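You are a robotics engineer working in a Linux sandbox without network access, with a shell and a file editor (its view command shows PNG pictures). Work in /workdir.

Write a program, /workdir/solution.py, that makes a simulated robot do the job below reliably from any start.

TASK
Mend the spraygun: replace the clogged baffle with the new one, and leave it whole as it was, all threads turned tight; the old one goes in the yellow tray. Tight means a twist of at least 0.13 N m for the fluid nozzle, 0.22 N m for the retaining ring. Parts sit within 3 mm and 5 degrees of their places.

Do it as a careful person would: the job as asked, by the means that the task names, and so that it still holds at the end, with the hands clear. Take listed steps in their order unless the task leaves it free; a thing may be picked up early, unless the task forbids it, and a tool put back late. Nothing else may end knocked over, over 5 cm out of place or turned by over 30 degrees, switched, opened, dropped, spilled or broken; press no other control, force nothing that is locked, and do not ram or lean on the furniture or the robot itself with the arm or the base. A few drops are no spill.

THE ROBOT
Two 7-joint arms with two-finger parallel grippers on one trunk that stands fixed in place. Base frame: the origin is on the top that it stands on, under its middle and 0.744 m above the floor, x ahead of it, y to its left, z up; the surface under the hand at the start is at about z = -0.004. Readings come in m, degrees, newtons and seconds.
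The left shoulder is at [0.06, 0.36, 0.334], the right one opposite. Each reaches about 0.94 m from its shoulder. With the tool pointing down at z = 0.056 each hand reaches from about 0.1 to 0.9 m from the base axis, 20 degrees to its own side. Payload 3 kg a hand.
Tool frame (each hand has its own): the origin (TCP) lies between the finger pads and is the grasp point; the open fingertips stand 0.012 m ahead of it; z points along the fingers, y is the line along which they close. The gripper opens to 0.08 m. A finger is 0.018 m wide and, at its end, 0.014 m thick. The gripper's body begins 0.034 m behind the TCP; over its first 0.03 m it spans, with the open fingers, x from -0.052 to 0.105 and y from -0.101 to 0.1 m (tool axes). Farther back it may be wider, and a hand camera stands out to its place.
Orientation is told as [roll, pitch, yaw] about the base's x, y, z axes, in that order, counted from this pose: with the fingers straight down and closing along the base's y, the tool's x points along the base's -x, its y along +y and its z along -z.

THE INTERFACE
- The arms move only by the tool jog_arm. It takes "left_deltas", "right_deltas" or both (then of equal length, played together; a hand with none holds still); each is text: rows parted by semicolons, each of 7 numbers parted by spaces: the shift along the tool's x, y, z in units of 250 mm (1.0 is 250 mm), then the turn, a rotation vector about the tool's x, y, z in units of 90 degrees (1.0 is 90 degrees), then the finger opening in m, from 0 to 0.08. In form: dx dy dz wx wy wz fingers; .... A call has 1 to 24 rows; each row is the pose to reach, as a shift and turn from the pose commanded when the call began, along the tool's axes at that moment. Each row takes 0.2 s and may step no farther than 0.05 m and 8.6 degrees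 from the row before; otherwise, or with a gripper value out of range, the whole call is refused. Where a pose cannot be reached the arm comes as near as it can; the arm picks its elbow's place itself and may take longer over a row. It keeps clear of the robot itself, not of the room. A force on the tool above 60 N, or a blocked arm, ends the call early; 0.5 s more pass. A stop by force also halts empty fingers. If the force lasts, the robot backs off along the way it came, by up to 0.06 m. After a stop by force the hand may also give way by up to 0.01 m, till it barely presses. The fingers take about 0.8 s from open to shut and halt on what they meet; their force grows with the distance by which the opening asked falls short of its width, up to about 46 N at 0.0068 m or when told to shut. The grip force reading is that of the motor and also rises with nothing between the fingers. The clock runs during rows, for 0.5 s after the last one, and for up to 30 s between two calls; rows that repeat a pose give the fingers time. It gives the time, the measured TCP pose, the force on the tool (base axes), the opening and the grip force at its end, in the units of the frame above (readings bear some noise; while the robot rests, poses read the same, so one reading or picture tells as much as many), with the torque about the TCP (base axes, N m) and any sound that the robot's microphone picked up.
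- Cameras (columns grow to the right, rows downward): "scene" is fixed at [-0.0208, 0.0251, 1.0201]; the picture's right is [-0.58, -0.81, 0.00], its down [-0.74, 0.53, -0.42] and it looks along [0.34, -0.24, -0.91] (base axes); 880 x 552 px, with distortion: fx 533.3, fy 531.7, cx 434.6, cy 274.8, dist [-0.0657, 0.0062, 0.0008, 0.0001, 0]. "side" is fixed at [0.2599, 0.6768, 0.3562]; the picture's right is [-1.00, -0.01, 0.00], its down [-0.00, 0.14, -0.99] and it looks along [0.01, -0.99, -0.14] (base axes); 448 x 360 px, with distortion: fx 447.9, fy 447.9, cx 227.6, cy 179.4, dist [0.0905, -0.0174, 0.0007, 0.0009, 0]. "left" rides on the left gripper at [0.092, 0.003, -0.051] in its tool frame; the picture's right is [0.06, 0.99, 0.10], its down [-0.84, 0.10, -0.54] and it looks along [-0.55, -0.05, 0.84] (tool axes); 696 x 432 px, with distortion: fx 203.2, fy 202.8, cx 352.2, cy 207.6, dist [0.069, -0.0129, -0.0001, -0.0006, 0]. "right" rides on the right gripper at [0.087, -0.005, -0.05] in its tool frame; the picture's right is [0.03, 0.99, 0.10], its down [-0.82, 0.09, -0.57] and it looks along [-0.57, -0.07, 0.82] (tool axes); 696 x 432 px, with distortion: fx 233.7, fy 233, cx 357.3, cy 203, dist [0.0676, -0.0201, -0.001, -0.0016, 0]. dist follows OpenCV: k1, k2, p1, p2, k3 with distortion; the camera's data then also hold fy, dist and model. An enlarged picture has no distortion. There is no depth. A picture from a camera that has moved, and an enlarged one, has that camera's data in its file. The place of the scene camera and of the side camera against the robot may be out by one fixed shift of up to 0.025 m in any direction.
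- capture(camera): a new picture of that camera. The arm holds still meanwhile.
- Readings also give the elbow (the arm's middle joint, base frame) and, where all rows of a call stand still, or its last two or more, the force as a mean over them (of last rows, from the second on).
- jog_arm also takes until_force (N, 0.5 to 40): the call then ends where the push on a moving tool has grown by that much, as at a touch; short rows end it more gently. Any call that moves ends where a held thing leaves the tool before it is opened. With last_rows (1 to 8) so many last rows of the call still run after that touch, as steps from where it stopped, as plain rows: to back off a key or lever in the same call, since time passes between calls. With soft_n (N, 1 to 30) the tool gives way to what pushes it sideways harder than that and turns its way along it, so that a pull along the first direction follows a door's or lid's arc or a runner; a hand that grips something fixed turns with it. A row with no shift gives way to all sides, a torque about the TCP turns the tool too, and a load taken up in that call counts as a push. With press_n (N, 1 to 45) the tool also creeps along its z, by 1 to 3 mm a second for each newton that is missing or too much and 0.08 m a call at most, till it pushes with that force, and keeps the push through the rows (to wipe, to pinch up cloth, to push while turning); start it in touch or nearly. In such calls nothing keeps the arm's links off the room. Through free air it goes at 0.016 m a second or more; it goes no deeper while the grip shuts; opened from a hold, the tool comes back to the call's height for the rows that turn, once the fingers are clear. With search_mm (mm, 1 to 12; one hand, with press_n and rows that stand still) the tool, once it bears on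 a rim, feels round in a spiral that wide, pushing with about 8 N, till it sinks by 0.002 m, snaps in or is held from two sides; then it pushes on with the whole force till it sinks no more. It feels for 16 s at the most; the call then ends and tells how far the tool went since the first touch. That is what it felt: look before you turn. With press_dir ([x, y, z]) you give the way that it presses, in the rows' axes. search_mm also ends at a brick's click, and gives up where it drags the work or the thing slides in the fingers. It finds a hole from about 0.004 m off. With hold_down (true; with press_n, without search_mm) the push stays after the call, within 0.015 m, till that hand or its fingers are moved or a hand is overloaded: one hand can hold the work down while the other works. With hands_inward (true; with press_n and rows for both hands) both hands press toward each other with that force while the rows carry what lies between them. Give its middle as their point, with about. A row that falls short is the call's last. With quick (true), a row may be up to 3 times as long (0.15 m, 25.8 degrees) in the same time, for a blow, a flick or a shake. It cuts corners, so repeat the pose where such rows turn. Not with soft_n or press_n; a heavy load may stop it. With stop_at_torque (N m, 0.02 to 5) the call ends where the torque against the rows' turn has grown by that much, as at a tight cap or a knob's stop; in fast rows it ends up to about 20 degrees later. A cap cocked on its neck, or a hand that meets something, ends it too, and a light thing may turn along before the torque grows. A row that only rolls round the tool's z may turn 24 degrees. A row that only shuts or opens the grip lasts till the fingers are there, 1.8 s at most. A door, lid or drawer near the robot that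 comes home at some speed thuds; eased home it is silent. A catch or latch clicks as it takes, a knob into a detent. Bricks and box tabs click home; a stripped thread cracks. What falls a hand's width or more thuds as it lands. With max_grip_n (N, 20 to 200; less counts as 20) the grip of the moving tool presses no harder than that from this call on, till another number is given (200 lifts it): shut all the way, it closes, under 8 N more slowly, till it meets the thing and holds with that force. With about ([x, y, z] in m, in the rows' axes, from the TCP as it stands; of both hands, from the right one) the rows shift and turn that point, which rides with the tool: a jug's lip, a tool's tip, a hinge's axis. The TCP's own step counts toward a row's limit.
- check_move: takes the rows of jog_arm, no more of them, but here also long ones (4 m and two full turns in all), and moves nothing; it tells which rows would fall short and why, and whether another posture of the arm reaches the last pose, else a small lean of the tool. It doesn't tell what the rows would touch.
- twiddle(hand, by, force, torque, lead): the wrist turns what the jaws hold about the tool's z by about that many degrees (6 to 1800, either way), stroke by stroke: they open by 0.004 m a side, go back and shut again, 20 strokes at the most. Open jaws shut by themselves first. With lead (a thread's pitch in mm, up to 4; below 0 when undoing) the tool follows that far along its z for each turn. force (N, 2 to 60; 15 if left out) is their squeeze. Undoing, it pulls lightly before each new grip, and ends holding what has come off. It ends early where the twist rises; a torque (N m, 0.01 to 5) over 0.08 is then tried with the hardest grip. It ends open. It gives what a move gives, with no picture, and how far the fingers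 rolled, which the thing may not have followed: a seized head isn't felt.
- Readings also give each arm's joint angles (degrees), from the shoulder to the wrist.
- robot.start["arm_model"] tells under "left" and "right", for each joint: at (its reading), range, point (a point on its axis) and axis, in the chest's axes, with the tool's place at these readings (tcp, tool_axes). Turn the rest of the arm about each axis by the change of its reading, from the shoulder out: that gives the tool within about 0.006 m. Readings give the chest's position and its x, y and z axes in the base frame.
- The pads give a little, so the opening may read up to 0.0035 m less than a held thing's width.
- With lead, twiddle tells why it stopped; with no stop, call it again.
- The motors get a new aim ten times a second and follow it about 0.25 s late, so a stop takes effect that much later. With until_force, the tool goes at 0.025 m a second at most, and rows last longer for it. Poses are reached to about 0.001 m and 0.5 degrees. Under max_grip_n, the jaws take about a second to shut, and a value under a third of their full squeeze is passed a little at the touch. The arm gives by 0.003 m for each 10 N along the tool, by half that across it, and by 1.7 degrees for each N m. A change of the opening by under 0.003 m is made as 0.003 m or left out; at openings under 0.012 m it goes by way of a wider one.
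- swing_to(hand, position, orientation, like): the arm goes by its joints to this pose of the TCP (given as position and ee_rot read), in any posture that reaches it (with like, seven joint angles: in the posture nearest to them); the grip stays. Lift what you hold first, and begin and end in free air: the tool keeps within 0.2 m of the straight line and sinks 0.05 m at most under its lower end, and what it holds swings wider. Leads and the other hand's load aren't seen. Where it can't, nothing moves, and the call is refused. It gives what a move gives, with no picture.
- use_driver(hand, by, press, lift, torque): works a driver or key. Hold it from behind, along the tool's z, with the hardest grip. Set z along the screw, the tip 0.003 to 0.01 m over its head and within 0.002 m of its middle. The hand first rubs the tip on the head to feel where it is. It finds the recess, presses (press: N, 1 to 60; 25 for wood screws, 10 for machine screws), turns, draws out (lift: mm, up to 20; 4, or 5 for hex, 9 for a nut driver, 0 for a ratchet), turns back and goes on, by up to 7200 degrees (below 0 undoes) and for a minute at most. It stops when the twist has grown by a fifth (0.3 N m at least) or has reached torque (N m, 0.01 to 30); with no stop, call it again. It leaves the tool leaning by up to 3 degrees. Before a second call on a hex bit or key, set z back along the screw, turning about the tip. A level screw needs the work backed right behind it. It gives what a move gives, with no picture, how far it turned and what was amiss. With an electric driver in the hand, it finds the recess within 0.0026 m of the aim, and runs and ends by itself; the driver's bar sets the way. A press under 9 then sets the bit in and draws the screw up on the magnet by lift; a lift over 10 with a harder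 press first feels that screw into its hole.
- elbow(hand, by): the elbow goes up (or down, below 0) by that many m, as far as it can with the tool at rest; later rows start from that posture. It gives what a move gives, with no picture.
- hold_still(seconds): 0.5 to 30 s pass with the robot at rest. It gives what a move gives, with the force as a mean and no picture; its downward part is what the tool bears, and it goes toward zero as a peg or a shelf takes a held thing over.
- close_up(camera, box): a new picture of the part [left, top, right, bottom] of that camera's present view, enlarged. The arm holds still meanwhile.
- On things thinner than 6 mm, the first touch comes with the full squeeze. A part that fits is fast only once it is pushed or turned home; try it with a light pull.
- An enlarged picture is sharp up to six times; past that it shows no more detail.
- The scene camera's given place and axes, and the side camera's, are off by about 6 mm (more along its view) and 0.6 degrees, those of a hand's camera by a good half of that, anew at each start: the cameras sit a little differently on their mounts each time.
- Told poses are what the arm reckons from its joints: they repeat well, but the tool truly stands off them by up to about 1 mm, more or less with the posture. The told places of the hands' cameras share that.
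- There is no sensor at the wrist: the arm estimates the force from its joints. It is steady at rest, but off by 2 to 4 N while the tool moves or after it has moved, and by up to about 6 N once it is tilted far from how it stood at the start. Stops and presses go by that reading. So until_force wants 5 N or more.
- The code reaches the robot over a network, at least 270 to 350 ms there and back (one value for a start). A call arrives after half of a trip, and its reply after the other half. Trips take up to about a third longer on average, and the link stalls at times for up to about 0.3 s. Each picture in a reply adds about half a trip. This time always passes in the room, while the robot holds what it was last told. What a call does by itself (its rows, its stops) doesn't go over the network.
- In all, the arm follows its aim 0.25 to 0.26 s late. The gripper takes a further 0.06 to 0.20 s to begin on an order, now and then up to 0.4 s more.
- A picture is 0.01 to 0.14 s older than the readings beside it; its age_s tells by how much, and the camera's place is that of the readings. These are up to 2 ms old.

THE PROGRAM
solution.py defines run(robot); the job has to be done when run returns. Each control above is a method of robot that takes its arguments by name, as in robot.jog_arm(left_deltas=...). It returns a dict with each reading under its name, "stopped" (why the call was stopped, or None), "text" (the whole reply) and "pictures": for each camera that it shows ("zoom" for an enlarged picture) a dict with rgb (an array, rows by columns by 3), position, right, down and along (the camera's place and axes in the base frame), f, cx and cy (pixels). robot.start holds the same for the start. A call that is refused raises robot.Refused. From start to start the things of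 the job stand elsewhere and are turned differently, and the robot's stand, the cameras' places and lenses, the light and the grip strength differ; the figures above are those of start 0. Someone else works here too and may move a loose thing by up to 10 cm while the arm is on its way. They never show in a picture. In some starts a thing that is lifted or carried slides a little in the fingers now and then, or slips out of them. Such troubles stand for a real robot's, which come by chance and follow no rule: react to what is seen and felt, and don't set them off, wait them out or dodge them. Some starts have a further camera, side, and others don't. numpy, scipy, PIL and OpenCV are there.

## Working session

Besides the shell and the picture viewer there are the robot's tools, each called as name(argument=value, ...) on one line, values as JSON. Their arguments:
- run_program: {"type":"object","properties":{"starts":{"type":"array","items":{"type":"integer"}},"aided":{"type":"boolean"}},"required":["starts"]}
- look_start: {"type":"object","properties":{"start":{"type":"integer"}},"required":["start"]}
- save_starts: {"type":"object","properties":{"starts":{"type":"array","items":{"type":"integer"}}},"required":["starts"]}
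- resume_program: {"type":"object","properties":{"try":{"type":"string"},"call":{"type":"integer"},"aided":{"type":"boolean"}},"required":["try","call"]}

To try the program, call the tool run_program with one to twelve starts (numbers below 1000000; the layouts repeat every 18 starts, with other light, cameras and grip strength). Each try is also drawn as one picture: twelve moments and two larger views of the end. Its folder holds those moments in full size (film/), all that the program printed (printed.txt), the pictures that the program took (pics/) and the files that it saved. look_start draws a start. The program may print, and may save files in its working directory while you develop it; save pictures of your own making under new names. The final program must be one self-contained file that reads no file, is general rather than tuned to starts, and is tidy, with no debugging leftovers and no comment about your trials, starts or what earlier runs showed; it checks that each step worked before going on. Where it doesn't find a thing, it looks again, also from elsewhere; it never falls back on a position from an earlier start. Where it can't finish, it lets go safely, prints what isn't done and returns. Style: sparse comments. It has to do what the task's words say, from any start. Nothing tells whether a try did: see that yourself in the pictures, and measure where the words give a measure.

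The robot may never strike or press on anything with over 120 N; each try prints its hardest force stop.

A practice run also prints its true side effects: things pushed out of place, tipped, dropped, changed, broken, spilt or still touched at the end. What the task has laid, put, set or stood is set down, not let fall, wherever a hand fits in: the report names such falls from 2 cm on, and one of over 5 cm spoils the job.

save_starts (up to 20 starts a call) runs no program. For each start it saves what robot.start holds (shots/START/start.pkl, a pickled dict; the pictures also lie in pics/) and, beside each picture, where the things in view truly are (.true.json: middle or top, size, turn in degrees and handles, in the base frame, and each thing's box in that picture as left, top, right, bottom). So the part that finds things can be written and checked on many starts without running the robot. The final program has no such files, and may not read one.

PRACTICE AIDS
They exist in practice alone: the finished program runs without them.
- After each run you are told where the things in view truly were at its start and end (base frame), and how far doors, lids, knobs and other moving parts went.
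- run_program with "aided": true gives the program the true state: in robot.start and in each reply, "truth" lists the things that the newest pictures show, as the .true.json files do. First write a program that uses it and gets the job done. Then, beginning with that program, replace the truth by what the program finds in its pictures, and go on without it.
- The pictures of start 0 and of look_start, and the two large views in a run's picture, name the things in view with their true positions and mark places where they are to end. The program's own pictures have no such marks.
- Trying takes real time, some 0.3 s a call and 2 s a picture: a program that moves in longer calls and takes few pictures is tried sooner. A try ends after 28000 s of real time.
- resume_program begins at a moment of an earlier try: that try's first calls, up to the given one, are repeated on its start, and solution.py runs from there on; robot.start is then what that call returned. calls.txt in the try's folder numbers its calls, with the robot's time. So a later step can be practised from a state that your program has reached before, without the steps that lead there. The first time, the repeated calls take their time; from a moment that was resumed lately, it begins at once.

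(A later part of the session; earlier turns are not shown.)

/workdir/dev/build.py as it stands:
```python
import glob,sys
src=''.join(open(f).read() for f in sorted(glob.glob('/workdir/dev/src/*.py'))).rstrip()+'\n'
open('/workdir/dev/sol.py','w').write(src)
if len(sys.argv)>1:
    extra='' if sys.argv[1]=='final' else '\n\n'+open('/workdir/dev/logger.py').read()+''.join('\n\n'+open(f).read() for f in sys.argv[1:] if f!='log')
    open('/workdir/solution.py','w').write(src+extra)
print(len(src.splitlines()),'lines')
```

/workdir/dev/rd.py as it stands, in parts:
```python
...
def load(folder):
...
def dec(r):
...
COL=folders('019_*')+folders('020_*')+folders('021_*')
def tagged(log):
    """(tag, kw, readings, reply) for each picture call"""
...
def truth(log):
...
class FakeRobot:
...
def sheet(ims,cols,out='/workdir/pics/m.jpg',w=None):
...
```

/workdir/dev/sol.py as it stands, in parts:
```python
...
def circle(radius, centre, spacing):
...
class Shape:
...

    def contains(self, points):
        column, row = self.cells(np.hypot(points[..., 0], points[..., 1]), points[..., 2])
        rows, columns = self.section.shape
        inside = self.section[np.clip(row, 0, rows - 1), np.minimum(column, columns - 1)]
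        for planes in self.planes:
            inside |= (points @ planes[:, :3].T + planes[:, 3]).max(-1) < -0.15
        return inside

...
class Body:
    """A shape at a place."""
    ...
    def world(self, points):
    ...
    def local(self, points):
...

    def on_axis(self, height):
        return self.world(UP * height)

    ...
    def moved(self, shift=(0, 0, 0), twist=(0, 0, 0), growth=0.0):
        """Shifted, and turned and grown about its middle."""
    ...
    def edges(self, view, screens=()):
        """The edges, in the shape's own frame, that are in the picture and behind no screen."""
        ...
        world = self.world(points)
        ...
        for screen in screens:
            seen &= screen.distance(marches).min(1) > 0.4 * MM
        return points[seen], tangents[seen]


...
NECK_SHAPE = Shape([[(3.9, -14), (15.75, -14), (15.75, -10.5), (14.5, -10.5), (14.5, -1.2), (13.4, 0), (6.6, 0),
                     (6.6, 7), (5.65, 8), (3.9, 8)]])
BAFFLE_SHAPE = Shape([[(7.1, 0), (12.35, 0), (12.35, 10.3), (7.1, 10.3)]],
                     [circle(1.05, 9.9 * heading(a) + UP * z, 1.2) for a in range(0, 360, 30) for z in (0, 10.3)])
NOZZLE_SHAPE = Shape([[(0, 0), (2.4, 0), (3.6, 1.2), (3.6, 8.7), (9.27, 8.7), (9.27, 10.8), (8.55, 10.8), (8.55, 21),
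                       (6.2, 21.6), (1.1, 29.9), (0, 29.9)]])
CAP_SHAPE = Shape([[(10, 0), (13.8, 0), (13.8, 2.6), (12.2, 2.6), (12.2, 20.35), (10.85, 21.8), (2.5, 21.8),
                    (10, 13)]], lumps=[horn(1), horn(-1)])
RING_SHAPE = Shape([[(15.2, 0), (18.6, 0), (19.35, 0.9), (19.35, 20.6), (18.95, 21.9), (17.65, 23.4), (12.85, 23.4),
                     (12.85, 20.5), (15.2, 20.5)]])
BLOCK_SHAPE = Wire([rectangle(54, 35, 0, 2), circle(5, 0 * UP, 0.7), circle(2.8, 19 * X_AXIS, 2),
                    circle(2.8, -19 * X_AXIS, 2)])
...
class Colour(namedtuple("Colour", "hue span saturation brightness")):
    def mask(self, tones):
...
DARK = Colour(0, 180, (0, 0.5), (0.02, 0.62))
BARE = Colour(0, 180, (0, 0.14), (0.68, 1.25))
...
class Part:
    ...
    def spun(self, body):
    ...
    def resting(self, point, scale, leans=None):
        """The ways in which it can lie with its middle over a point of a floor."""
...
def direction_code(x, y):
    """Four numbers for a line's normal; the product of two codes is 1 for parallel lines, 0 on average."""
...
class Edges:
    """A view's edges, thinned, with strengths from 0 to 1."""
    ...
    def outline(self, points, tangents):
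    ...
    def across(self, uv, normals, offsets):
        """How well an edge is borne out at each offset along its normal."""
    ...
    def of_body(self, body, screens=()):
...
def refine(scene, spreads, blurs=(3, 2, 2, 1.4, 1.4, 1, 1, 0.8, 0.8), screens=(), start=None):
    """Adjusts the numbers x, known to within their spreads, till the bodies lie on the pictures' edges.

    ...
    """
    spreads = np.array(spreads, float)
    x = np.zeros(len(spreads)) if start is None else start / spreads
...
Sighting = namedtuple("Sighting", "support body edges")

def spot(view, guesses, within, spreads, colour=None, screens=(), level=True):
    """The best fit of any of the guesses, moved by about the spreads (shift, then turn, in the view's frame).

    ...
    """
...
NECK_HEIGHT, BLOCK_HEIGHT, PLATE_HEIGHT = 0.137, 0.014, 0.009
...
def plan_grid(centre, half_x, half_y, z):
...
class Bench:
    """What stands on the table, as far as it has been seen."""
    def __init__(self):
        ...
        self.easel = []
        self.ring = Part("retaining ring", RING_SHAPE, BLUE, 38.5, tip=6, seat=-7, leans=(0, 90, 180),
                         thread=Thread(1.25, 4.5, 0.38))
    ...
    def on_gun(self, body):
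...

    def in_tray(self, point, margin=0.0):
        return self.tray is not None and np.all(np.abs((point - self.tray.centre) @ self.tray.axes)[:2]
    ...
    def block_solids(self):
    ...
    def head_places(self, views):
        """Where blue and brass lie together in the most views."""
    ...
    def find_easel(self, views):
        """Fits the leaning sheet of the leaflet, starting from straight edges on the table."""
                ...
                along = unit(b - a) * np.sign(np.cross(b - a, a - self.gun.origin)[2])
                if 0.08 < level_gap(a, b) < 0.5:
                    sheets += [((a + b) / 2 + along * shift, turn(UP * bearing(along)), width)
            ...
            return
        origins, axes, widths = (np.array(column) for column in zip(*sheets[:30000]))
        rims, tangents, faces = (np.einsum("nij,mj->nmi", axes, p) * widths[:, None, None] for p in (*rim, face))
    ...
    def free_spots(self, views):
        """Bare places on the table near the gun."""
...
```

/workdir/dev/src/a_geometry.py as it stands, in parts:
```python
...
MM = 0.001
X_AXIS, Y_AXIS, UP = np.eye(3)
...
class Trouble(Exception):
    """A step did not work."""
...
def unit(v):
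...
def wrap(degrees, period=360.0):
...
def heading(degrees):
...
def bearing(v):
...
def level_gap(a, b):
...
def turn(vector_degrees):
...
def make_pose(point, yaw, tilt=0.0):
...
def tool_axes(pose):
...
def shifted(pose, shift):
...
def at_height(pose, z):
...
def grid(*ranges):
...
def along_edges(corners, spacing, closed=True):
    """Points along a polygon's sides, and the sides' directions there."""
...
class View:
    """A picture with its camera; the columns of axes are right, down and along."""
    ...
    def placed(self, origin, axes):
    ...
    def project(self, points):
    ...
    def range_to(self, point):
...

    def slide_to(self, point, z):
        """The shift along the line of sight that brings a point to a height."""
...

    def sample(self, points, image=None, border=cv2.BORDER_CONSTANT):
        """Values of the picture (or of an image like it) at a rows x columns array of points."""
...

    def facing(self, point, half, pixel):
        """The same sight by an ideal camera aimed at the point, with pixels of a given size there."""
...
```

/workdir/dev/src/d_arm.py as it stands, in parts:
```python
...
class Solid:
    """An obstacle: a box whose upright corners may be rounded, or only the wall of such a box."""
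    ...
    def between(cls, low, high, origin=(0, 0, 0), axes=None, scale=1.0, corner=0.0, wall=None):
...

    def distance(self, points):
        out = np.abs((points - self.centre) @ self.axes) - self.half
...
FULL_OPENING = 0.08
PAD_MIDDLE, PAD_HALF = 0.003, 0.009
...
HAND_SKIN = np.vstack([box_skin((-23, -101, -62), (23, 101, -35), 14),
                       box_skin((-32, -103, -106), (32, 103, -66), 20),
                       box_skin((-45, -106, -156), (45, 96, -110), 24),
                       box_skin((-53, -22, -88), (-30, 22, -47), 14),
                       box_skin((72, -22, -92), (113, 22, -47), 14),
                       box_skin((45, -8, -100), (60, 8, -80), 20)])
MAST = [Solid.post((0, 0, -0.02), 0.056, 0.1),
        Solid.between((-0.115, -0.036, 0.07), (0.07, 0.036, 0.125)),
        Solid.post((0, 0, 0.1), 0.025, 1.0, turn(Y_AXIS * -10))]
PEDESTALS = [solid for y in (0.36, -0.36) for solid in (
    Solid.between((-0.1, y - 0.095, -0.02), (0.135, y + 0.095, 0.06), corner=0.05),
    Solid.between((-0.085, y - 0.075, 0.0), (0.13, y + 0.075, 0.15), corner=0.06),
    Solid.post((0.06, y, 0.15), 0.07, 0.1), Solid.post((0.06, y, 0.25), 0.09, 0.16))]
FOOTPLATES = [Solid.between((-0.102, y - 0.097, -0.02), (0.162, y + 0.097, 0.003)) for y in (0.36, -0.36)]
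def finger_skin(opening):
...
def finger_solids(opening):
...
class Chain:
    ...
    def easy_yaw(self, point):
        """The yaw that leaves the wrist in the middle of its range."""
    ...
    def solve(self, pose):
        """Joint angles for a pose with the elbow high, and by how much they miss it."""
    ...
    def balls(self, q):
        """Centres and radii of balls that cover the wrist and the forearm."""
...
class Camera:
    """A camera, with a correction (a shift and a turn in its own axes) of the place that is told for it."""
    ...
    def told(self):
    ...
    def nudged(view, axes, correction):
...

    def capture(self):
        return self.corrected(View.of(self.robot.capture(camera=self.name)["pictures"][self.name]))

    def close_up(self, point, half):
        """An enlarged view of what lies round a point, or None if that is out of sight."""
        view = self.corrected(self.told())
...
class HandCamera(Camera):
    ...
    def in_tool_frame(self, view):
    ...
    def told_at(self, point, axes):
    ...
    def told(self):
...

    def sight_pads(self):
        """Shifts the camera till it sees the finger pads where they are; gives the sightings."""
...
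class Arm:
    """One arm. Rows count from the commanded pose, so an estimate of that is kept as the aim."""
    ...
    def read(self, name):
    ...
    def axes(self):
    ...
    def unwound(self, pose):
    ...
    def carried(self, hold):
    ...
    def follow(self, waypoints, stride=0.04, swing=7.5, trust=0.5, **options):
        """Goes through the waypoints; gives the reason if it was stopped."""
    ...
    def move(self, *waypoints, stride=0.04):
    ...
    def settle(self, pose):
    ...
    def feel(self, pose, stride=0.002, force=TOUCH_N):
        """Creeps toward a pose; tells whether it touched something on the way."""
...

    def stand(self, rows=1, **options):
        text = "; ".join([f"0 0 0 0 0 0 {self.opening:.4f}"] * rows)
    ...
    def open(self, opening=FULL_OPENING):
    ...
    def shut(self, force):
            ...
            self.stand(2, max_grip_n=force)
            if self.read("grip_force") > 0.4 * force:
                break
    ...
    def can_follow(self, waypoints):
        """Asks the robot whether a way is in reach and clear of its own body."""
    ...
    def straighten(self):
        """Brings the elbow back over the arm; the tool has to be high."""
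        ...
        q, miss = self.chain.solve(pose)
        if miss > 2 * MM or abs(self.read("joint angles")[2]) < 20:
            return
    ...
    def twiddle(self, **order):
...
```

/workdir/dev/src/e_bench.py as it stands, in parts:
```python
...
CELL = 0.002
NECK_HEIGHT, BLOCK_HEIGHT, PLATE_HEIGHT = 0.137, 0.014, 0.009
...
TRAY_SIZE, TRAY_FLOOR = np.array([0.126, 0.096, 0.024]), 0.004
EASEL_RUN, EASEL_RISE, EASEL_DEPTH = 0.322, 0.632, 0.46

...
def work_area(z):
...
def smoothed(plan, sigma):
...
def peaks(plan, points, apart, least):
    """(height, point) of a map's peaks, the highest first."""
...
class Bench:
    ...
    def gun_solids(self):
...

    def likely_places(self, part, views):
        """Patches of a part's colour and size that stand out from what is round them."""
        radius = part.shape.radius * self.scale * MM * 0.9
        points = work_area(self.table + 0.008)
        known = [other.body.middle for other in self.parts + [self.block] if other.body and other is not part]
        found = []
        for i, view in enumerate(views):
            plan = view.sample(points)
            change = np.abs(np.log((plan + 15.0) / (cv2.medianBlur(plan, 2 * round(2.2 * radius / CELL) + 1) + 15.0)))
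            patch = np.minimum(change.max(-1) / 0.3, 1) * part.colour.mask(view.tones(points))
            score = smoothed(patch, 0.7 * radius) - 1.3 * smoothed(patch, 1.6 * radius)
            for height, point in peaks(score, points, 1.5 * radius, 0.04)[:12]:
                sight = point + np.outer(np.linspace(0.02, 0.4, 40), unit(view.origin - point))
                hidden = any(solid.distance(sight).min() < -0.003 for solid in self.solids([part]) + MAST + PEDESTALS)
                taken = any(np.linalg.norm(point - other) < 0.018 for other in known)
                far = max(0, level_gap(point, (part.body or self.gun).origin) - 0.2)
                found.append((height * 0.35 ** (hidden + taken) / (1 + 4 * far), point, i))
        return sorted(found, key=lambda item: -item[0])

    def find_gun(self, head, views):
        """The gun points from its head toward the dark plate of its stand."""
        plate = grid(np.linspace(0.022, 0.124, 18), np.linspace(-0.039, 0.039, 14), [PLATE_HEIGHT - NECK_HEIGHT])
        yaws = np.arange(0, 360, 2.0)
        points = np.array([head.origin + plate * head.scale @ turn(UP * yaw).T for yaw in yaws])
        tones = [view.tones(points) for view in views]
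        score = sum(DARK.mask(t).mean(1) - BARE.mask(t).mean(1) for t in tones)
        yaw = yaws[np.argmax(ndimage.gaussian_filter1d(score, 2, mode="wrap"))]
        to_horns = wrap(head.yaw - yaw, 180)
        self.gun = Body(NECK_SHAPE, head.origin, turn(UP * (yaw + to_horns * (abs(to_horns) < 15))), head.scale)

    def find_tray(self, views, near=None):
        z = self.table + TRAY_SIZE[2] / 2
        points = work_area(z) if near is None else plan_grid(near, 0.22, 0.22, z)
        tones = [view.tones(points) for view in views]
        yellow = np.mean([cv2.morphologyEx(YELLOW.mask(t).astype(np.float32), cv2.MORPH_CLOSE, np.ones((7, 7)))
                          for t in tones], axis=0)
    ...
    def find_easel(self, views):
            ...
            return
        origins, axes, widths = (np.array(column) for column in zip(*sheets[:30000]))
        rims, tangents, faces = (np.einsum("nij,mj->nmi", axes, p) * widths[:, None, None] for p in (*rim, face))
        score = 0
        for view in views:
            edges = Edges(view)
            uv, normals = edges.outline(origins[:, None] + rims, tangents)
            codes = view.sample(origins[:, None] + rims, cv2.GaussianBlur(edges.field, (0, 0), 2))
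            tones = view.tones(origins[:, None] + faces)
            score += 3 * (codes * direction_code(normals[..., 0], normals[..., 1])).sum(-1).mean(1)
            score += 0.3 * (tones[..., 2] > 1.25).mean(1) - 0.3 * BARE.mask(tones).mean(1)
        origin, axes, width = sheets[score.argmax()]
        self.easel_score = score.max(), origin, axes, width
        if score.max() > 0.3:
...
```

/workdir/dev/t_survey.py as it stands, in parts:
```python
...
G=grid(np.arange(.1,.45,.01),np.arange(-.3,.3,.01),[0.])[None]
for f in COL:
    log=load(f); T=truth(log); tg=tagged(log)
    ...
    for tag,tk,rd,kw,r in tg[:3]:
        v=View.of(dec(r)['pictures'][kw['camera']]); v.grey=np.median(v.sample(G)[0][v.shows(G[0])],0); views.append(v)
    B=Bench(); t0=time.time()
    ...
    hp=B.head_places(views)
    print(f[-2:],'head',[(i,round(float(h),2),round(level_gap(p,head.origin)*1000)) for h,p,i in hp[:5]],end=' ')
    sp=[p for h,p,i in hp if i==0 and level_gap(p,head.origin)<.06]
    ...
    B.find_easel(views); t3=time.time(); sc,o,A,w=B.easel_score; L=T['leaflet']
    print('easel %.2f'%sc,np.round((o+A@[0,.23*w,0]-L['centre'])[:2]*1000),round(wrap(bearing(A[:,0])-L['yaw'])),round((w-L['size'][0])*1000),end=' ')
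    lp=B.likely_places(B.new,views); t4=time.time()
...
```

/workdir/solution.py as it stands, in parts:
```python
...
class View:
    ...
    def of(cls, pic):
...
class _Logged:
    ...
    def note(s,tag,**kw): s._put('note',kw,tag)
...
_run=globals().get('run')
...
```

```bash
cd /workdir && python3 - <<'EOF'
p='dev/src/a_geometry.py'; s=open(p).read()
s=s.replace('''    def facing(self''','''    def without(self, solids):
        """The view with the solids blacked out."""
        rgb = self.rgb.copy()
        for solid in solids:
            points = solid.filling()
            ahead = unit(points - self.origin) @ self.axes[:, 2] > 0.2
            if ahead.sum() > 2:
                cv2.fillConvexPoly(rgb, cv2.convexHull(self.project(points[ahead]).astype(np.int32)), (0, 0, 0))
        return View(rgb, self.origin, self.axes, self.focal, self.centre, self.dist, self.grey)

    def facing(self''')
open(p,'w').write(s)
p='dev/src/d_arm.py'; s=open(p).read()
s=s.replace('''    def distance(self, points):''','''    def carried(self, point, axes):
        return Solid(point + axes @ self.centre, self.half, axes @ self.axes, self.corner)

    def filling(self):
        points = self.centre + grid(*[np.linspace(-1, 1, 11)] * 3) * self.half @ self.axes.T
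        return points[self.distance(points) < 2 * MM]

    def distance(self, points):''')
s=s.replace('''    def sight_pads(self):''','''    def capture(self):
        hand = finger_solids(self.arm.width) + [Solid.between((-0.02, -0.1, -0.1), (0.02, 0.1, -0.036))]
        return super().capture().without([solid.carried(self.arm.point, self.arm.axes) for solid in hand])

    def sight_pads(self):''')
open(p,'w').write(s)
p='dev/src/e_bench.py'; s=open(p).read()
a=s.index("    def likely_places"); b=s.index("    def find_tray")
s=s[:a]+'''    def likely_places(self, part, views):
        """Patches of a part's colour and size that stand out on most sides."""
        radius = part.shape.radius * self.scale * MM
        points = work_area(self.table + 0.01)
        known = [other.body.middle for other in self.parts + [self.block] if other.body and other is not part]
        found = []
        for i, view in enumerate(views):
            plan, coloured = np.log(view.sample(points) + np.float32(15)), part.colour.mask(view.tones(points))
            sides = []
            for side in map(heading, range(0, 360, 30)):
                def at(share, layer):
                    return np.roll(layer, np.rint(side[:2] * share * radius / CELL).astype(int), (0, 1))
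                sides.append(np.max([np.abs(at(share, plan) - at(1.7, plan)).max(-1) * at(share, coloured)
                                     * (at(1.7, plan)[..., 1] > 3) for share in (0.3, 0.8)], axis=0))
            score = smoothed(np.sort(np.minimum(sides, 0.4), axis=0)[1:7].mean(0), CELL)
            clutter = view.without(self.easel[:1] + self.gun_solids()[1:] + MAST + PEDESTALS).sample(points).max(-1) == 0
            for height, point in peaks(score * np.where(clutter, 0.3, 1), points, 1.5 * radius, 0.03)[:20]:
                taken = any(np.linalg.norm(point - other) < 0.018 for other in known)
                far = max(0, level_gap(point, (part.body or self.gun).origin) - 0.25)
                found.append((height * 0.3 ** taken / (1 + 8 * far), point, i))
        return sorted(found, key=lambda item: -item[0] - 0.5 * sum(
            height for height, point, i in found if i != item[2] and level_gap(point, item[1]) < 0.02))

    def find_gun(self, head, views):
        """The gun points from its head toward the dark plate of its stand."""
        plate = grid(np.linspace(0.022, 0.124, 18), np.linspace(-0.039, 0.039, 14), [PLATE_HEIGHT - NECK_HEIGHT])
        yaws = np.arange(0, 360, 2.0)
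        points = np.array([head.origin + plate * head.scale @ turn(UP * yaw).T for yaw in yaws])
        tones = [view.without(MAST + FOOTPLATES + PEDESTALS).tones(points) for view in views]
        score = sum(DARK.mask(t).mean(1) - BARE.mask(t).mean(1) for t in tones)
        yaw = yaws[np.argmax(ndimage.gaussian_filter1d(score, 2, mode="wrap"))]
        to_horns = wrap(head.yaw - yaw, 180)
        self.gun = Body(NECK_SHAPE, head.origin, turn(UP * (yaw + to_horns * (abs(to_horns) < 20))), head.scale)

'''+s[b:]
open(p,'w').write(s)
p='dev/t_survey.py'; s=open(p).read()
s=s.replace("views.append(v)","""a=kw['camera']!='scene' and Arm(FakeRobot(log),kw['camera'],rd)
        if a: v=v.without([q.carried(a.point,a.axes) for q in finger_solids(.08)+[Solid.between((-0.02, -0.1, -0.1), (0.02, 0.1, -0.036))]])
        views.append(v)""")
s=s.replace("for f in COL:","ims=[]\nfor f in [c for c in COL if len(sys.argv)<2 or c[-2:] in sys.argv]:").replace("    print(f[-2:],'head',[(i,round(float(h),2),round(level_gap(p,head.origin)*1000)) for h,p,i in hp[:5]],end=' ')","    print(f[-2:],end=' ')")
s+='''    for v in views:
        im=v.without(MAST+PEDESTALS).rgb[...,::-1]//2+v.rgb[...,::-1]//2
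        P=along_edges([(-0.5, 0, 0), (0.5, 0, 0), (0.5, EASEL_RUN, EASEL_RISE), (-0.5, EASEL_RUN, EASEL_RISE)], 0.03)[0]
        At=turn(UP*L['yaw']); W=L['size'][0]
        for Q,c in((o+P*w@A.T,(0,0,255)),([*L['centre'][:2],tz]+(P-[0,.23,0])*W@At.T,(0,255,0))):
            for q in v.project(Q): cv2.circle(im,tuple(int(x) for x in q),1,c,-1)
        ims.append(im)
sheet(ims[:9],3,w=640)
'''
open(p,'w').write(s)
EOF
python3 dev/build.py; python3 dev/t_survey.py 36 44 49
```

```text
1056 lines
36 gun -1 tray (array([ 0., -4.]), -2) easel 0.74 [-630. -204.] -81 -60 
    baffle [(1, 0.2, 5), (0, 0.15, 5), (2, 0.12, 1), (1, 0.18, 514)] block [(2, 0.38, 373), (1, 0.37, 362), (0, 0.35, 2)] 959 [0.1 1.  2.1 0.9]
44 gun -2 tray (array([-2., -3.]), -1) easel 0.69 [-492. -324.] -107 1 
    baffle [(0, 0.19, 11), (2, 0.25, 288), (1, 0.14, 5), (2, 0.13, 22)] block [(0, 0.4, 11), (2, 0.4, 8), (1, 0.4, 179)] 809 [0.1 1.  2.1 0.9]
49 gun -2 tray (array([ 1., -1.]), -2) easel 1.36 [ 20. -32.] -1 -59 
    baffle [(0, 0.37, 3), (1, 0.37, 1), (2, 0.34, 315), (2, 0.31, 279)] block [(2, 0.35, 16), (0, 0.31, 13), (2, 0.2, 545)] 515 [0.1 1.  2.1 0.9]
```

View /workdir/pics/m.jpg

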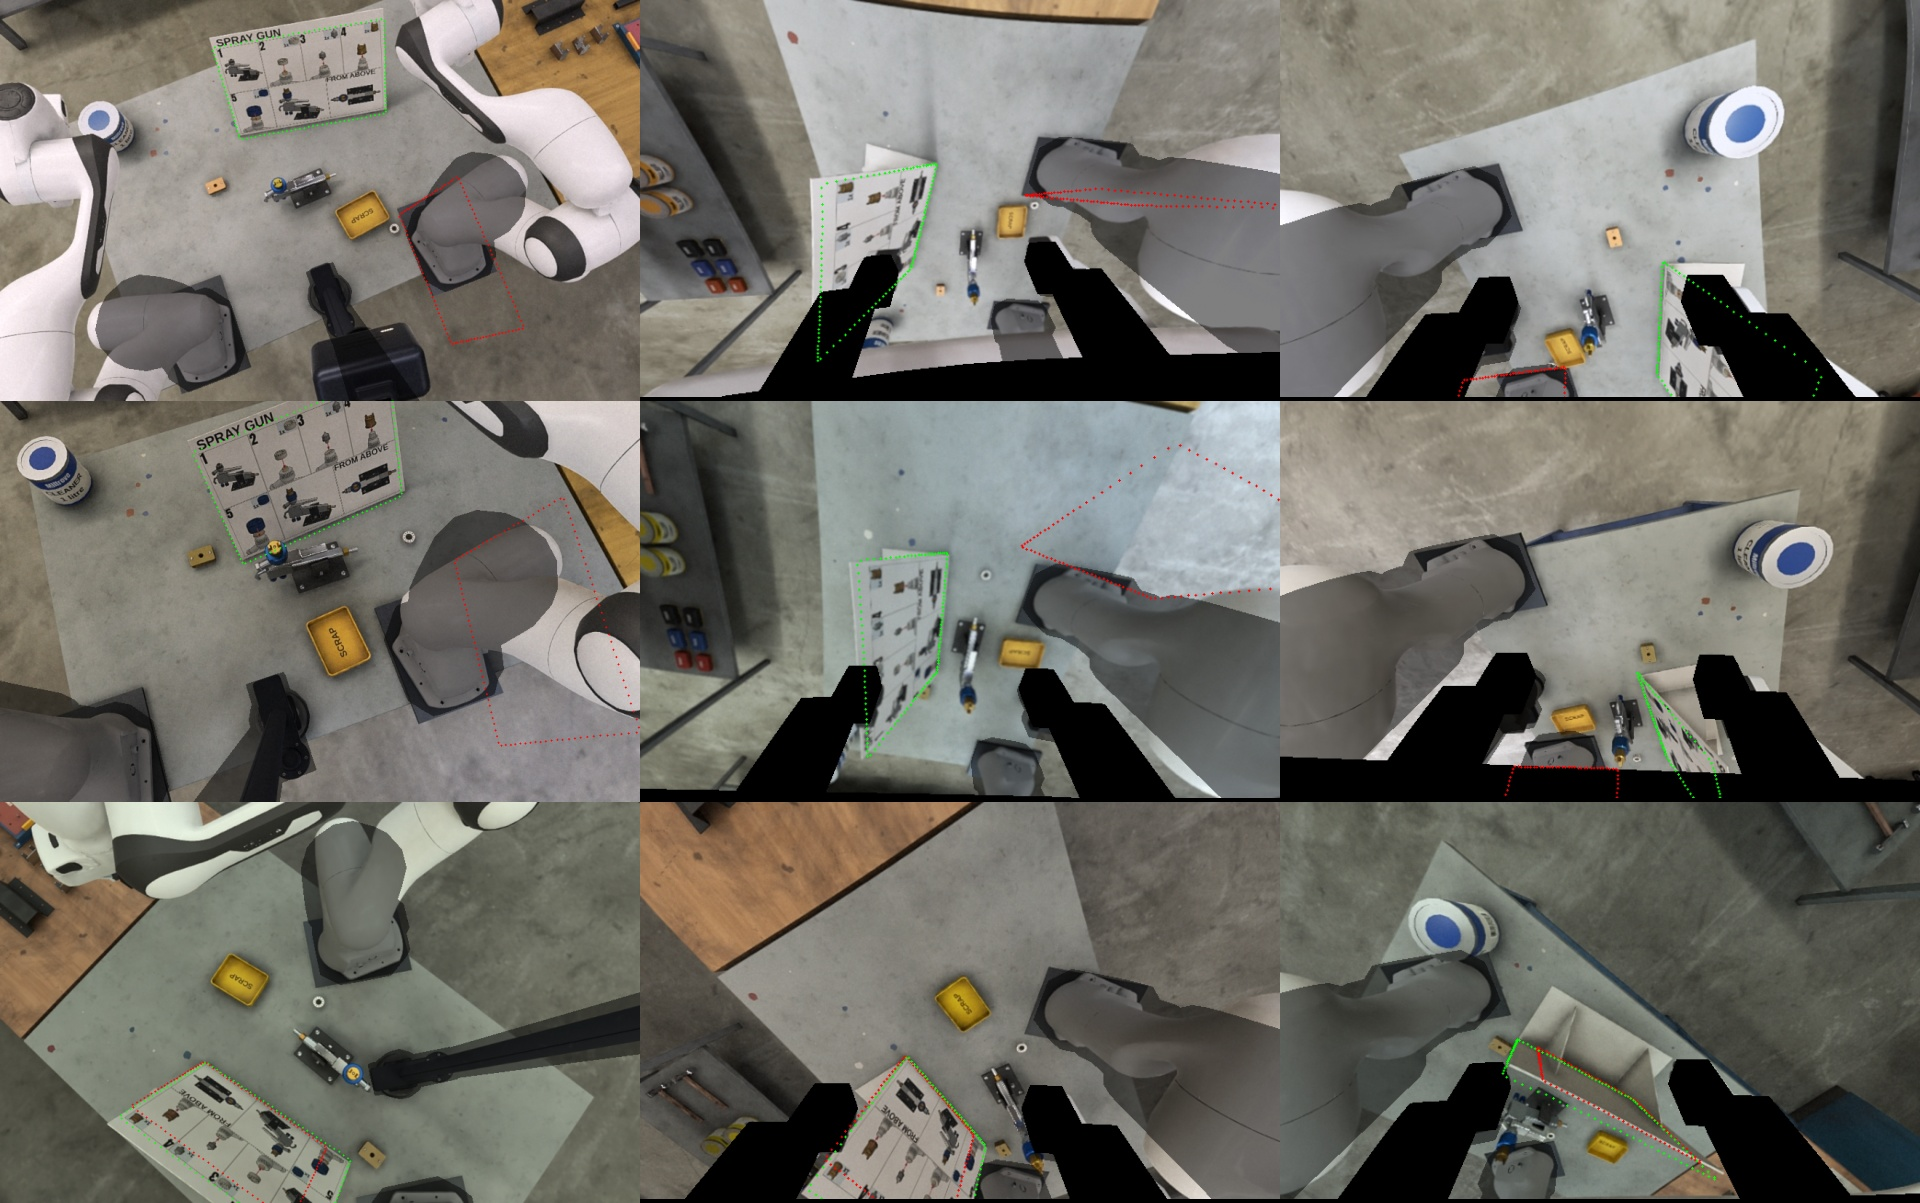

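```bash
cd /workdir && cat > /tmp/t.py <<'EOF'
import sys,time; sys.path.insert(0,'/workdir/dev')
from rd import *; from sol import *
D={(d['f'],d['side']):d['x'] for d in pickle.load(open('/tmp/cal1.pkl','rb'))}
items=[]
for f in COL:
    log=load(f); T=truth(log); rb=FakeRobot(log); L=T['leaflet']
    for tag,tk,rd,kw,r in tagged(log):
        if tag in('wide','survey') and (f,kw['camera']) in D:
            v=View.of(dec(r)['pictures'][kw['camera']]); A=Arm(rb,kw['camera'],rd).axes; x=D[f,kw['camera']]
            v=v.placed(v.origin+A@x[:3],turn(A@x[3:6])@v.axes)
            items.append((Edges(v),np.array([*L['centre'][:2],L['foot_top_z'][0]]),turn(UP*L['yaw']),L['size'][0]))
def cost(p,blur):
    y0,z0,run,rise,h=p
    P,Tn=along_edges([(-h,y0,z0),(h,y0,z0),(h,run,rise),(-h,run,rise)],0.04)
    o=np.linspace(-2*blur,2*blur,13); g=np.exp(-.5*(o/blur)**2)
    return -np.mean([(e.across(*e.outline(c+(P-[0,.23,0])*W@A.T,Tn@A.T),o)@g).mean()/g.sum() for e,c,A,W in items])
for run in np.arange(.3,.42,.01): print(round(run,2),round(cost([0,0,run,.632,.5],1.5),3),end='; ')
p=[0,0,.365,.632,.5]
for b in(2,1): r=optimize.minimize(cost,p,args=(b,),method='L-BFGS-B',options=dict(eps=.001)); p=r.x; print(p,r.fun)
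EOF
python3 /tmp/t.py
```

```text
0.3 -0.117; 0.31 -0.118; 0.32 -0.12; 0.33 -0.124; 0.34 -0.13; 0.35 -0.14; 0.36 -0.149; 0.37 -0.139; 0.38 -0.126; 0.39 -0.118; 0.4 -0.116; 0.41 -0.113; [-0.00456637  0.00146697  0.36137325  0.62718739  0.4993982 ] -0.13774297915082223
[-0.00292027  0.01001964  0.36276607  0.62588755  0.50063782] -0.17481869477707918
```

```bash
cd /workdir && python3 - <<'EOF'
p='dev/src/e_bench.py'; s=open(p).read()
s=s.replace("0.322, 0.632, 0.46","0.362, 0.627, 0.46")
a=s.index("        score = 0\n"); b=s.index("        origin, axes, width = sheets[score.argmax()]")
s=s[:a]+'''        score = 0
        for view in views:
            edges, open_view = Edges(view), view.without(MAST + PEDESTALS + FOOTPLATES)
            field = edges.field * (cv2.erode(open_view.rgb.max(-1), np.ones((7, 7))) > 0)[..., None]
            uv, normals = edges.outline(origins[:, None] + rims, tangents)
            codes = view.sample(origins[:, None] + rims, cv2.GaussianBlur(field, (0, 0), 2))
            tones = open_view.tones(origins[:, None] + faces)
            score += 7 * widths * (codes * direction_code(normals[..., 0], normals[..., 1])).sum(-1).mean(1)
            score += 0.2 * (tones[..., 2] > 1.25).mean(1) - 0.3 * BARE.mask(tones).mean(1)
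'''+s[b:]
s=s.replace("        origins, axes, widths =","        self.n=len(sheets)\n        origins, axes, widths =")
open(p,'w').write(s)
EOF
sed -i "s/print('easel %.2f'%sc,/print('easel %.2f'%sc,B.n,/" dev/t_survey.py
python3 dev/build.py; python3 dev/t_survey.py | sed 's/array//; s/\[0.1 .*//' | paste - -
```

```text
1058 lines
36 gun -1 tray (([ 0., -4.]), -2) easel 0.75 42350 [ 9. 10.] 0 24 	    baffle [(1, 0.2, 5), (0, 0.15, 5), (2, 0.12, 1), (1, 0.11, 253)] block [(2, 0.38, 373), (1, 0.37, 362), (0, 0.35, 2)] 959 
37 gun -5 tray (([-1., -1.]), 0) easel 1.99 37690 [ 4. -3.] 0 4 	    baffle [(0, 0.39, 2), (1, 0.37, 9), (2, 0.11, 8), (1, 0.23, 382)] block [(2, 0.4, 14), (0, 0.4, 13), (0, 0.28, 482)] 760 
38 gun -10 tray (([ 6., -1.]), -2) easel 0.84 40747 [ 5. -4.] -1 -3 	    baffle [(2, 0.22, 5), (1, 0.2, 13), (1, 0.11, 131), (2, 0.08, 483)] block [(0, 0.4, 14), (0, 0.4, 16), (2, 0.4, 0)] 816 
39 gun 0 tray (([ 1., -2.]), 0) easel 1.25 36827 [7. 6.] -1 15 	    baffle [(0, 0.28, 7), (2, 0.23, 9), (1, 0.21, 7), (1, 0.09, 546)] block [(1, 0.37, 11), (0, 0.31, 7), (1, 0.27, 480)] 893 
40 gun 2 tray (([3., 3.]), 0) easel 1.72 43591 [5. 9.] 1 13 	    baffle [(0, 0.29, 5), (1, 0.28, 5), (2, 0.24, 4), (0, 0.15, 208)] block [(2, 0.4, 8), (0, 0.4, 16), (1, 0.4, 22)] 554 
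41 gun -1 tray (([-2., -2.]), 0) easel 1.10 38315 [-2. -4.] 0 -8 	    baffle [(0, 0.11, 34), (1, 0.11, 35), (2, 0.16, 9), (1, 0.11, 101)] block [(2, 0.34, 463), (1, 0.33, 462), (0, 0.3, 468)] 610 
42 gun 0 tray (([6., 2.]), -2) easel 0.54 29041 [-61. 728.] -102 72 	    baffle [(1, 0.24, 9), (2, 0.21, 13), (0, 0.14, 1), (1, 0.16, 273)] block [(0, 0.4, 443), (1, 0.38, 451), (2, 0.37, 455)] 777 
43 gun 2 tray (([ 4., -5.]), 0) easel 1.89 41226 [8. 3.] 0 3 	    baffle [(0, 0.27, 4), (1, 0.24, 6), (2, 0.17, 336), (2, 0.15, 196)] block [(1, 0.4, 25), (2, 0.4, 438), (0, 0.4, 426)] 700 
44 gun -2 tray (([-2., -3.]), -1) easel 0.55 42699 [  1. -10.] -1 1 	    baffle [(0, 0.19, 11), (1, 0.14, 5), (2, 0.13, 22), (1, 0.12, 205)] block [(0, 0.4, 11), (2, 0.4, 8), (1, 0.4, 179)] 809 
45 gun 1 tray (([ 0., -5.]), 1) easel 1.91 36319 [ 1. -3.] 0 2 	    baffle [(0, 0.36, 4), (1, 0.29, 9), (0, 0.18, 328), (2, 0.17, 336)] block [(0, 0.22, 552), (1, 0.21, 548), (2, 0.21, 560)] 399 
46 gun -1 tray (([-2.,  0.]), -2) easel 0.32 28897 [-6.  6.] -2 -3 	    baffle [(0, 0.28, 276), (2, 0.27, 276), (0, 0.25, 5), (1, 0.24, 6)] block [(2, 0.32, 17), (0, 0.21, 21), (2, 0.4, 387)] 708 
47 gun -2 tray (([1., 3.]), -2) easel 1.43 34188 [3. 1.] 0 -4 	    baffle [(1, 0.4, 4), (2, 0.39, 12), (0, 0.37, 3), (2, 0.15, 253)] block [(0, 0.4, 5), (1, 0.4, 2), (2, 0.4, 31)] 686 
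48 gun -8 tray (([-2., -7.]), -1) easel 1.69 38697 [ 11. -13.] 0 23 	    baffle [(1, 0.36, 8), (0, 0.34, 4), (2, 0.25, 15), (1, 0.31, 290)] block [(1, 0.34, 9), (0, 0.3, 1), (2, 0.4, 384)] 534 
49 gun -2 tray (([ 1., -1.]), -2) easel 1.44 39109 [3. 6.] 0 13 	    baffle [(0, 0.37, 3), (1, 0.37, 1), (0, 0.18, 404), (0, 0.12, 105)] block [(2, 0.35, 16), (0, 0.31, 13), (2, 0.2, 545)] 515 
50 gun 3 tray (([ 3., -4.]), 1) easel 1.81 38701 [ 6. -2.] 0 -3 	    baffle [(0, 0.24, 2), (1, 0.19, 6), (2, 0.18, 5), (1, 0.11, 560)] block [(0, 0.4, 5), (2, 0.4, 2), (1, 0.4, 7)] 769 
51 gun 1 tray (([1., 2.]), 3) easel 1.74 42058 [5. 5.] 0 2 	    baffle [(0, 0.31, 5), (1, 0.23, 372), (2, 0.2, 410), (2, 0.16, 375)] block [(2, 0.4, 442), (1, 0.36, 36), (0, 0.25, 493)] 718 
52 gun -1 tray (([ 0., -4.]), 1) easel 1.70 35886 [-1.  0.] 0 4 	    baffle [(2, 0.39, 2), (0, 0.37, 4), (1, 0.24, 9), (2, 0.13, 283)] block [(2, 0.4, 11), (0, 0.39, 11), (1, 0.39, 435)] 898 
53 gun -3 tray (([1., 0.]), -1) easel 1.16 38076 [-2.  0.] 0 -3 	    baffle [(0, 0.29, 7), (2, 0.28, 9), (1, 0.19, 2), (1, 0.11, 64)] block [(2, 0.4, 373), (0, 0.39, 384), (1, 0.39, 386)] 820 
```

```bash
cd /workdir && python3 - <<'EOF'
p='dev/src/e_bench.py'; s=open(p).read()
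s=s.replace("if 0.08 < level_gap(a, b) < 0.5:","if 0.08 < level_gap(a, b) < 0.5 and abs(wrap(bearing(along) - self.gun.yaw, 180)) < 40:")
s=s.replace("        self.n=len(sheets)\n","").replace("sheets[:30000]","sheets")
s=s.replace("38.5, tip=6,","38.5, tip=11,")
s=s.replace('''    def in_tray(self''','''    def fitted(self):
        return [part for part in self.parts if part.body and self.on_gun(part.body)]

    def in_tray(self''')
open(p,'w').write(s)
p='dev/t_survey.py'; s=open(p).read(); open(p,'w').write(s.replace("B.n,",""))

p='dev/src/b_shapes.py'; s=open(p).read()
s=s.replace("seen &= screen.distance(marches).min(1) > 0.4 * MM","seen &= ~screen.contains(marches).any(1)")
s=s.replace('''    def on_axis(self''','''    def contains(self, points):
        return self.shape.contains(self.local(points))

    def on_axis(self''')
open(p,'w').write(s)
p='dev/src/d_arm.py'; s=open(p).read()
s=s.replace('''    def distance(self, points):''','''    def contains(self, points):
        return self.distance(points) < 0.4 * MM

    def distance(self, points):''').replace("return points[self.distance(points) < 2 * MM]","return points[self.contains(points)]")
open(p,'w').write(s)

p='dev/src/c_fitting.py'; s=open(p).read()
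s=s[:s.index("def spot(")]+'''def spot(view, guesses, colour, within, normal, give, twists, screens=()):
    """The best fit of any of the guesses.

    They may slide within a plane, leave it along its normal by about give, and turn by about the twists.
    """
    middle, reach = guesses[0].middle, guesses[0].reach
    apart = max(np.linalg.norm(guess.middle - middle) for guess in guesses)
    finest = view.range_to(middle) / 1800
    coarse = Edges(view.facing(middle, 1.3 * reach + within + apart, max(reach / 55, 0.35 * MM, finest)))
    frame = np.linalg.svd([normal])[2]
    best = Sighting(0.0, guesses[0], coarse)
    for _, body, guess in coarse.search(guesses, within, screens)[:4]:
        ray = unit(body.middle - view.origin)
        body = body.moved(ray * ((guess.middle - body.middle) @ normal) / (ray @ normal))
        near = view.facing(body.middle, 1.25 * reach, max(reach / 120, 0.2 * MM, finest))
        edges = Edges(near)
        x = refine(lambda x: [(edges, near, body.moved(x[:3] @ frame, x[3:]))], [give, 0.005, 0.005, *twists],
                   screens=screens)
        body = body.moved(x[:3] @ frame, x[3:])
        skin = body.world(body.shape.skin[body.shape.seen(body.shape.skin, body.local(view.origin))])
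        support = edges.support(body, screens) * min(1.0, 0.3 + 2.5 * colour.mask(near.tones(skin[None])).mean())
        if support > best.support:
            best = Sighting(support, body, edges)
    return best


'''
s=s.replace("spreads = np.array(spreads, float)","spreads = np.maximum(spreads, 1e-9)")
open(p,'w').write(s)
p='dev/src/a_geometry.py'; s=open(p).read()
a=s.index("    def slide_to("); b=s.index("    def sample(")
s=s[:a]+s[b:]
open(p,'w').write(s)
EOF
cat > dev/src/f_hands.py <<'EOF'
# ---------------------------------------------------------------- moving among the things

LOOKOUTS = [(0.40, 0.40, 0.45, -100, 12), (0.42, 0.24, 0.42, -150, 10), (0.30, 0.26, 0.42, -35, 15)]
ASIDE = (0.32, 0.64, 0.46, -60, 0)
YAWS = range(0, 360, 15)
TILTS = (0, -10, 10, -18, 20, -26, 30, 40, 48)


def way_to(pose, rise, back):
    """From a hover along the fingers, then straight down to the pose."""
    above = shifted(pose, UP * rise)
    return [shifted(above, -back * tool_axes(pose)[:, 2]), above, pose]


class Hands:
    """Both arms; one works while the other keeps out of the way."""

    def __init__(self, robot, bench):
        readings = dict(robot.start)
        self.bench = bench
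        self.arms = [Arm(robot, side, readings) for side in ("left", "right")]
        self.working = self.arms[0]

    def room(self, poses, opening, solids, hold=None):
        """The least clearance of the hand at the poses; the fingers need much less of it."""
        least, finger_points = 1.0, finger_skin(opening)
        hand_points = np.vstack([HAND_SKIN, hold.world(hold.shape.skin)]) if hold else HAND_SKIN
        for pose in poses:
            axes = tool_axes(pose)
            fingers, hand = (pose[:3] + points @ axes.T for points in (finger_points, hand_points))
            least = min(least, 2 * (hand[:, 2].min() - self.bench.table))
            for solid in solids + MAST + PEDESTALS:
                if solid.distance(pose[:3] - 0.08 * axes[:, 2]) < 0.17:
                    least = min(least, solid.distance(hand).min())
                if solid.distance(pose[:3]) < 0.06 + opening / 2:
                    least = min(least, 3 * solid.distance(fingers).min())
            if least < -0.02:
                break
        return least

    def sees(self, arm, pose, point, solids):
        view = arm.camera.told_at(pose[:3], tool_axes(pose))
        sight = point + np.outer(np.linspace(0.15, 1, 25), view.origin - point)
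        ahead = (point - pose[:3]) @ tool_axes(pose)
        return (0.035 < ahead[2] < 0.2 and np.hypot(*ahead[:2]) < 0.8 * ahead[2]
                and all(solid.distance(sight).min() > 0.004 for solid in solids + MAST))

    def strain(self, arm, pose, solids):
        """What a posture costs, or None if it is out of reach or the arm would touch something."""
        q, miss = arm.chain.solve(pose)
        centres, radii = arm.chain.balls(q)
        gaps = [centres[:, 2] - self.bench.table] + [solid.distance(centres) for solid in solids]
        if miss > 0.02 or (np.array(gaps) < radii + 0.003).any():
            return None
        spare = np.minimum(q - arm.chain.limits[:, 0], arm.chain.limits[:, 1] - q).min()
        stretch = max(0, level_gap(pose, arm.chain.points[0]) - 0.65)
        return 2000 * miss + 2 * max(0, 12 - spare) + 100 * stretch

    def ranked(self, arm, ways, opening, skip, target, each=3):
        """(cost, way) of the best few ways for each tilt, the cheapest first."""
        solids, rated, kept = self.bench.solids(skip), [], []
        for way in ways:
            yaw, tilt = arm.unwound(way[-1])[3:]
            way = [make_pose(pose[:3], yaw, tilt) for pose in way]
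            twist = abs(yaw - arm.chain.easy_yaw(way[-1]))
            room = self.room(way[::-1], opening, solids) if twist < 155 else 0
            if room > 0.003:
                blind = not self.sees(arm, way[0], target, solids)
                rated.append((tilt ** 2 / 20 + (twist / 40) ** 2 + 120 * max(0, 1 - room / 0.02) ** 2 + 50 * blind, way))
        for cost, way in sorted(rated, key=lambda item: item[0]):
            if sum(abs(other[0][4] - way[0][4]) < 3 for _, other in kept) < each:
                strain = self.strain(arm, way[-1], solids)
                if strain is not None:
                    kept.append((cost + strain, way))
        return sorted(kept, key=lambda item: item[0])

    def route(self, arm, way):
        """The lowest clear route to the start of a way, or None."""
        start, goal = arm.pose, way[0]
        solids, hold = self.bench.solids([arm.load]), arm.load and arm.load.hold
        need = min(0.018, self.room([start, goal], arm.opening, solids, hold) - 0.002)
        low = max(start[2], goal[2])
        for height in [low] + [z for z in (0.13, 0.24, 0.3, 0.37, 0.46) if z > low + 0.02]:
            first, last = at_height(start, height), at_height(goal, height)
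            ahead = [shifted(pose, X_AXIS * max(0, 0.32 - pose[0])) for pose in (first, last)]
            for route in ([first, last, goal], [first, (ahead[0] + ahead[1]) / 2, last, goal], [first, *ahead, last, goal]):
                if (self.room(arm.steps([start, *route], 0.02, 12), arm.opening, solids, hold) > need
                        and arm.can_follow(route + way[1:])):
                    return route
        return None

    def travel(self, arm, way):
        route = self.route(arm, way)
        if route:
            arm.move(*route, stride=0.025 if arm.load else 0.04)
        return bool(route)

    def send(self, arm, left_pose):
        """Takes an arm to a pose given for the left one, or to its mirror image."""
        pose = arm.unwound(np.array(left_pose) * [1, arm.sign, 1, arm.sign, 1])
        if np.linalg.norm(arm.point - pose[:3]) > 0.01 and self.travel(arm, [pose]):
            arm.straighten()

    def use(self, arm):
        self.working = arm
        for other in self.arms:
            if other is not arm:
                self.send(other, ASIDE)

    def take_first(self, arm, options):
        """Goes to the start of the first of the ranked ways that the robot can follow."""
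        self.use(arm)
        return next((way for _, way in options[:8] if self.travel(arm, way)), None)

    def peer_at(self, point, skip, arm=None):
        """Brings a hand's camera to where it sees a point from near; gives that arm."""
        solids = self.bench.solids(skip)
        for arm in [arm] if arm else sorted(self.arms, key=lambda other: other is not self.working):
            if self.sees(arm, arm.pose, point, solids):
                return arm
            for back in (0.07, 0.13, 0.19):
                ways = [way_to(make_pose(point, yaw, tilt), 0, back)[:1] for yaw in YAWS for tilt in (0, -20, 25)]
                ways = [way for way in ways if self.sees(arm, way[0], point, solids)]
                options = self.ranked(arm, ways, FULL_OPENING, skip, point)
                if options and self.take_first(arm, options):
                    return arm
        return None

    def back_off(self):
        """After trouble: frees the working hand from whatever it is at."""
        arm = self.working
        if not arm.load:
            arm.open(max(arm.width + 0.012, 0.03))
        solids = self.bench.solids([arm.load])
        if self.room([arm.pose], arm.opening, solids, arm.load and arm.load.hold) < 0.015 or arm.point[2] < 0.05:
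            ends = [shifted(arm.pose, 0.06 * way) for way in (UP, -arm.axes[:, 2])]
            arm.follow([max(ends, key=lambda end: self.room([end], arm.opening, solids))], 0.008)


EOF
cat > dev/src/g_job.py <<'EOF'
# ---------------------------------------------------------------- looking

SEEN = 0.33


class Eyes:
    def __init__(self, robot, bench, hands):
        self.bench, self.hands = bench, hands
        self.cameras = [Camera(robot, "scene")] + [arm.camera for arm in hands.arms]
        self.spots = None

    def survey(self, lookout=None):
        """A picture from each camera, with the empty hands at a lookout if one is given."""
        for arm in sorted(self.hands.arms, key=lambda arm: arm is not self.hands.working):
            if lookout and not arm.load:
                self.hands.send(arm, lookout)
                if arm.point[2] > 0.35:
                    arm.open()
        return [camera.capture() for camera in self.cameras]

    def take_stock(self):
        """Finds the gun and the things round it, and trues the cameras up on the gun's head."""
        bench, hands = self.bench, self.hands
        table = plan_grid((0.27, 0), 0.18, 0.3, bench.table)
        for camera, view in zip(self.cameras, self.survey(LOOKOUTS[0])):
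            colours = view.without(MAST + PEDESTALS).sample(table).reshape(-1, 3)
            camera.grey = np.median(colours[colours.min(1) > 0], axis=0)
        pads = [arm.camera.sight_pads() for arm in hands.arms]
        views = self.find_head()
        bench.find_gun(bench.head.body, views)
        bench.find_easel(views)
        heads = {arm: self.measure_head(arm, sightings) for arm, sightings in zip(hands.arms, pads)}
        heads = {arm: head for arm, head in heads.items() if head}
        if not heads:
            raise Trouble("no hand got a close look at the gun's head")
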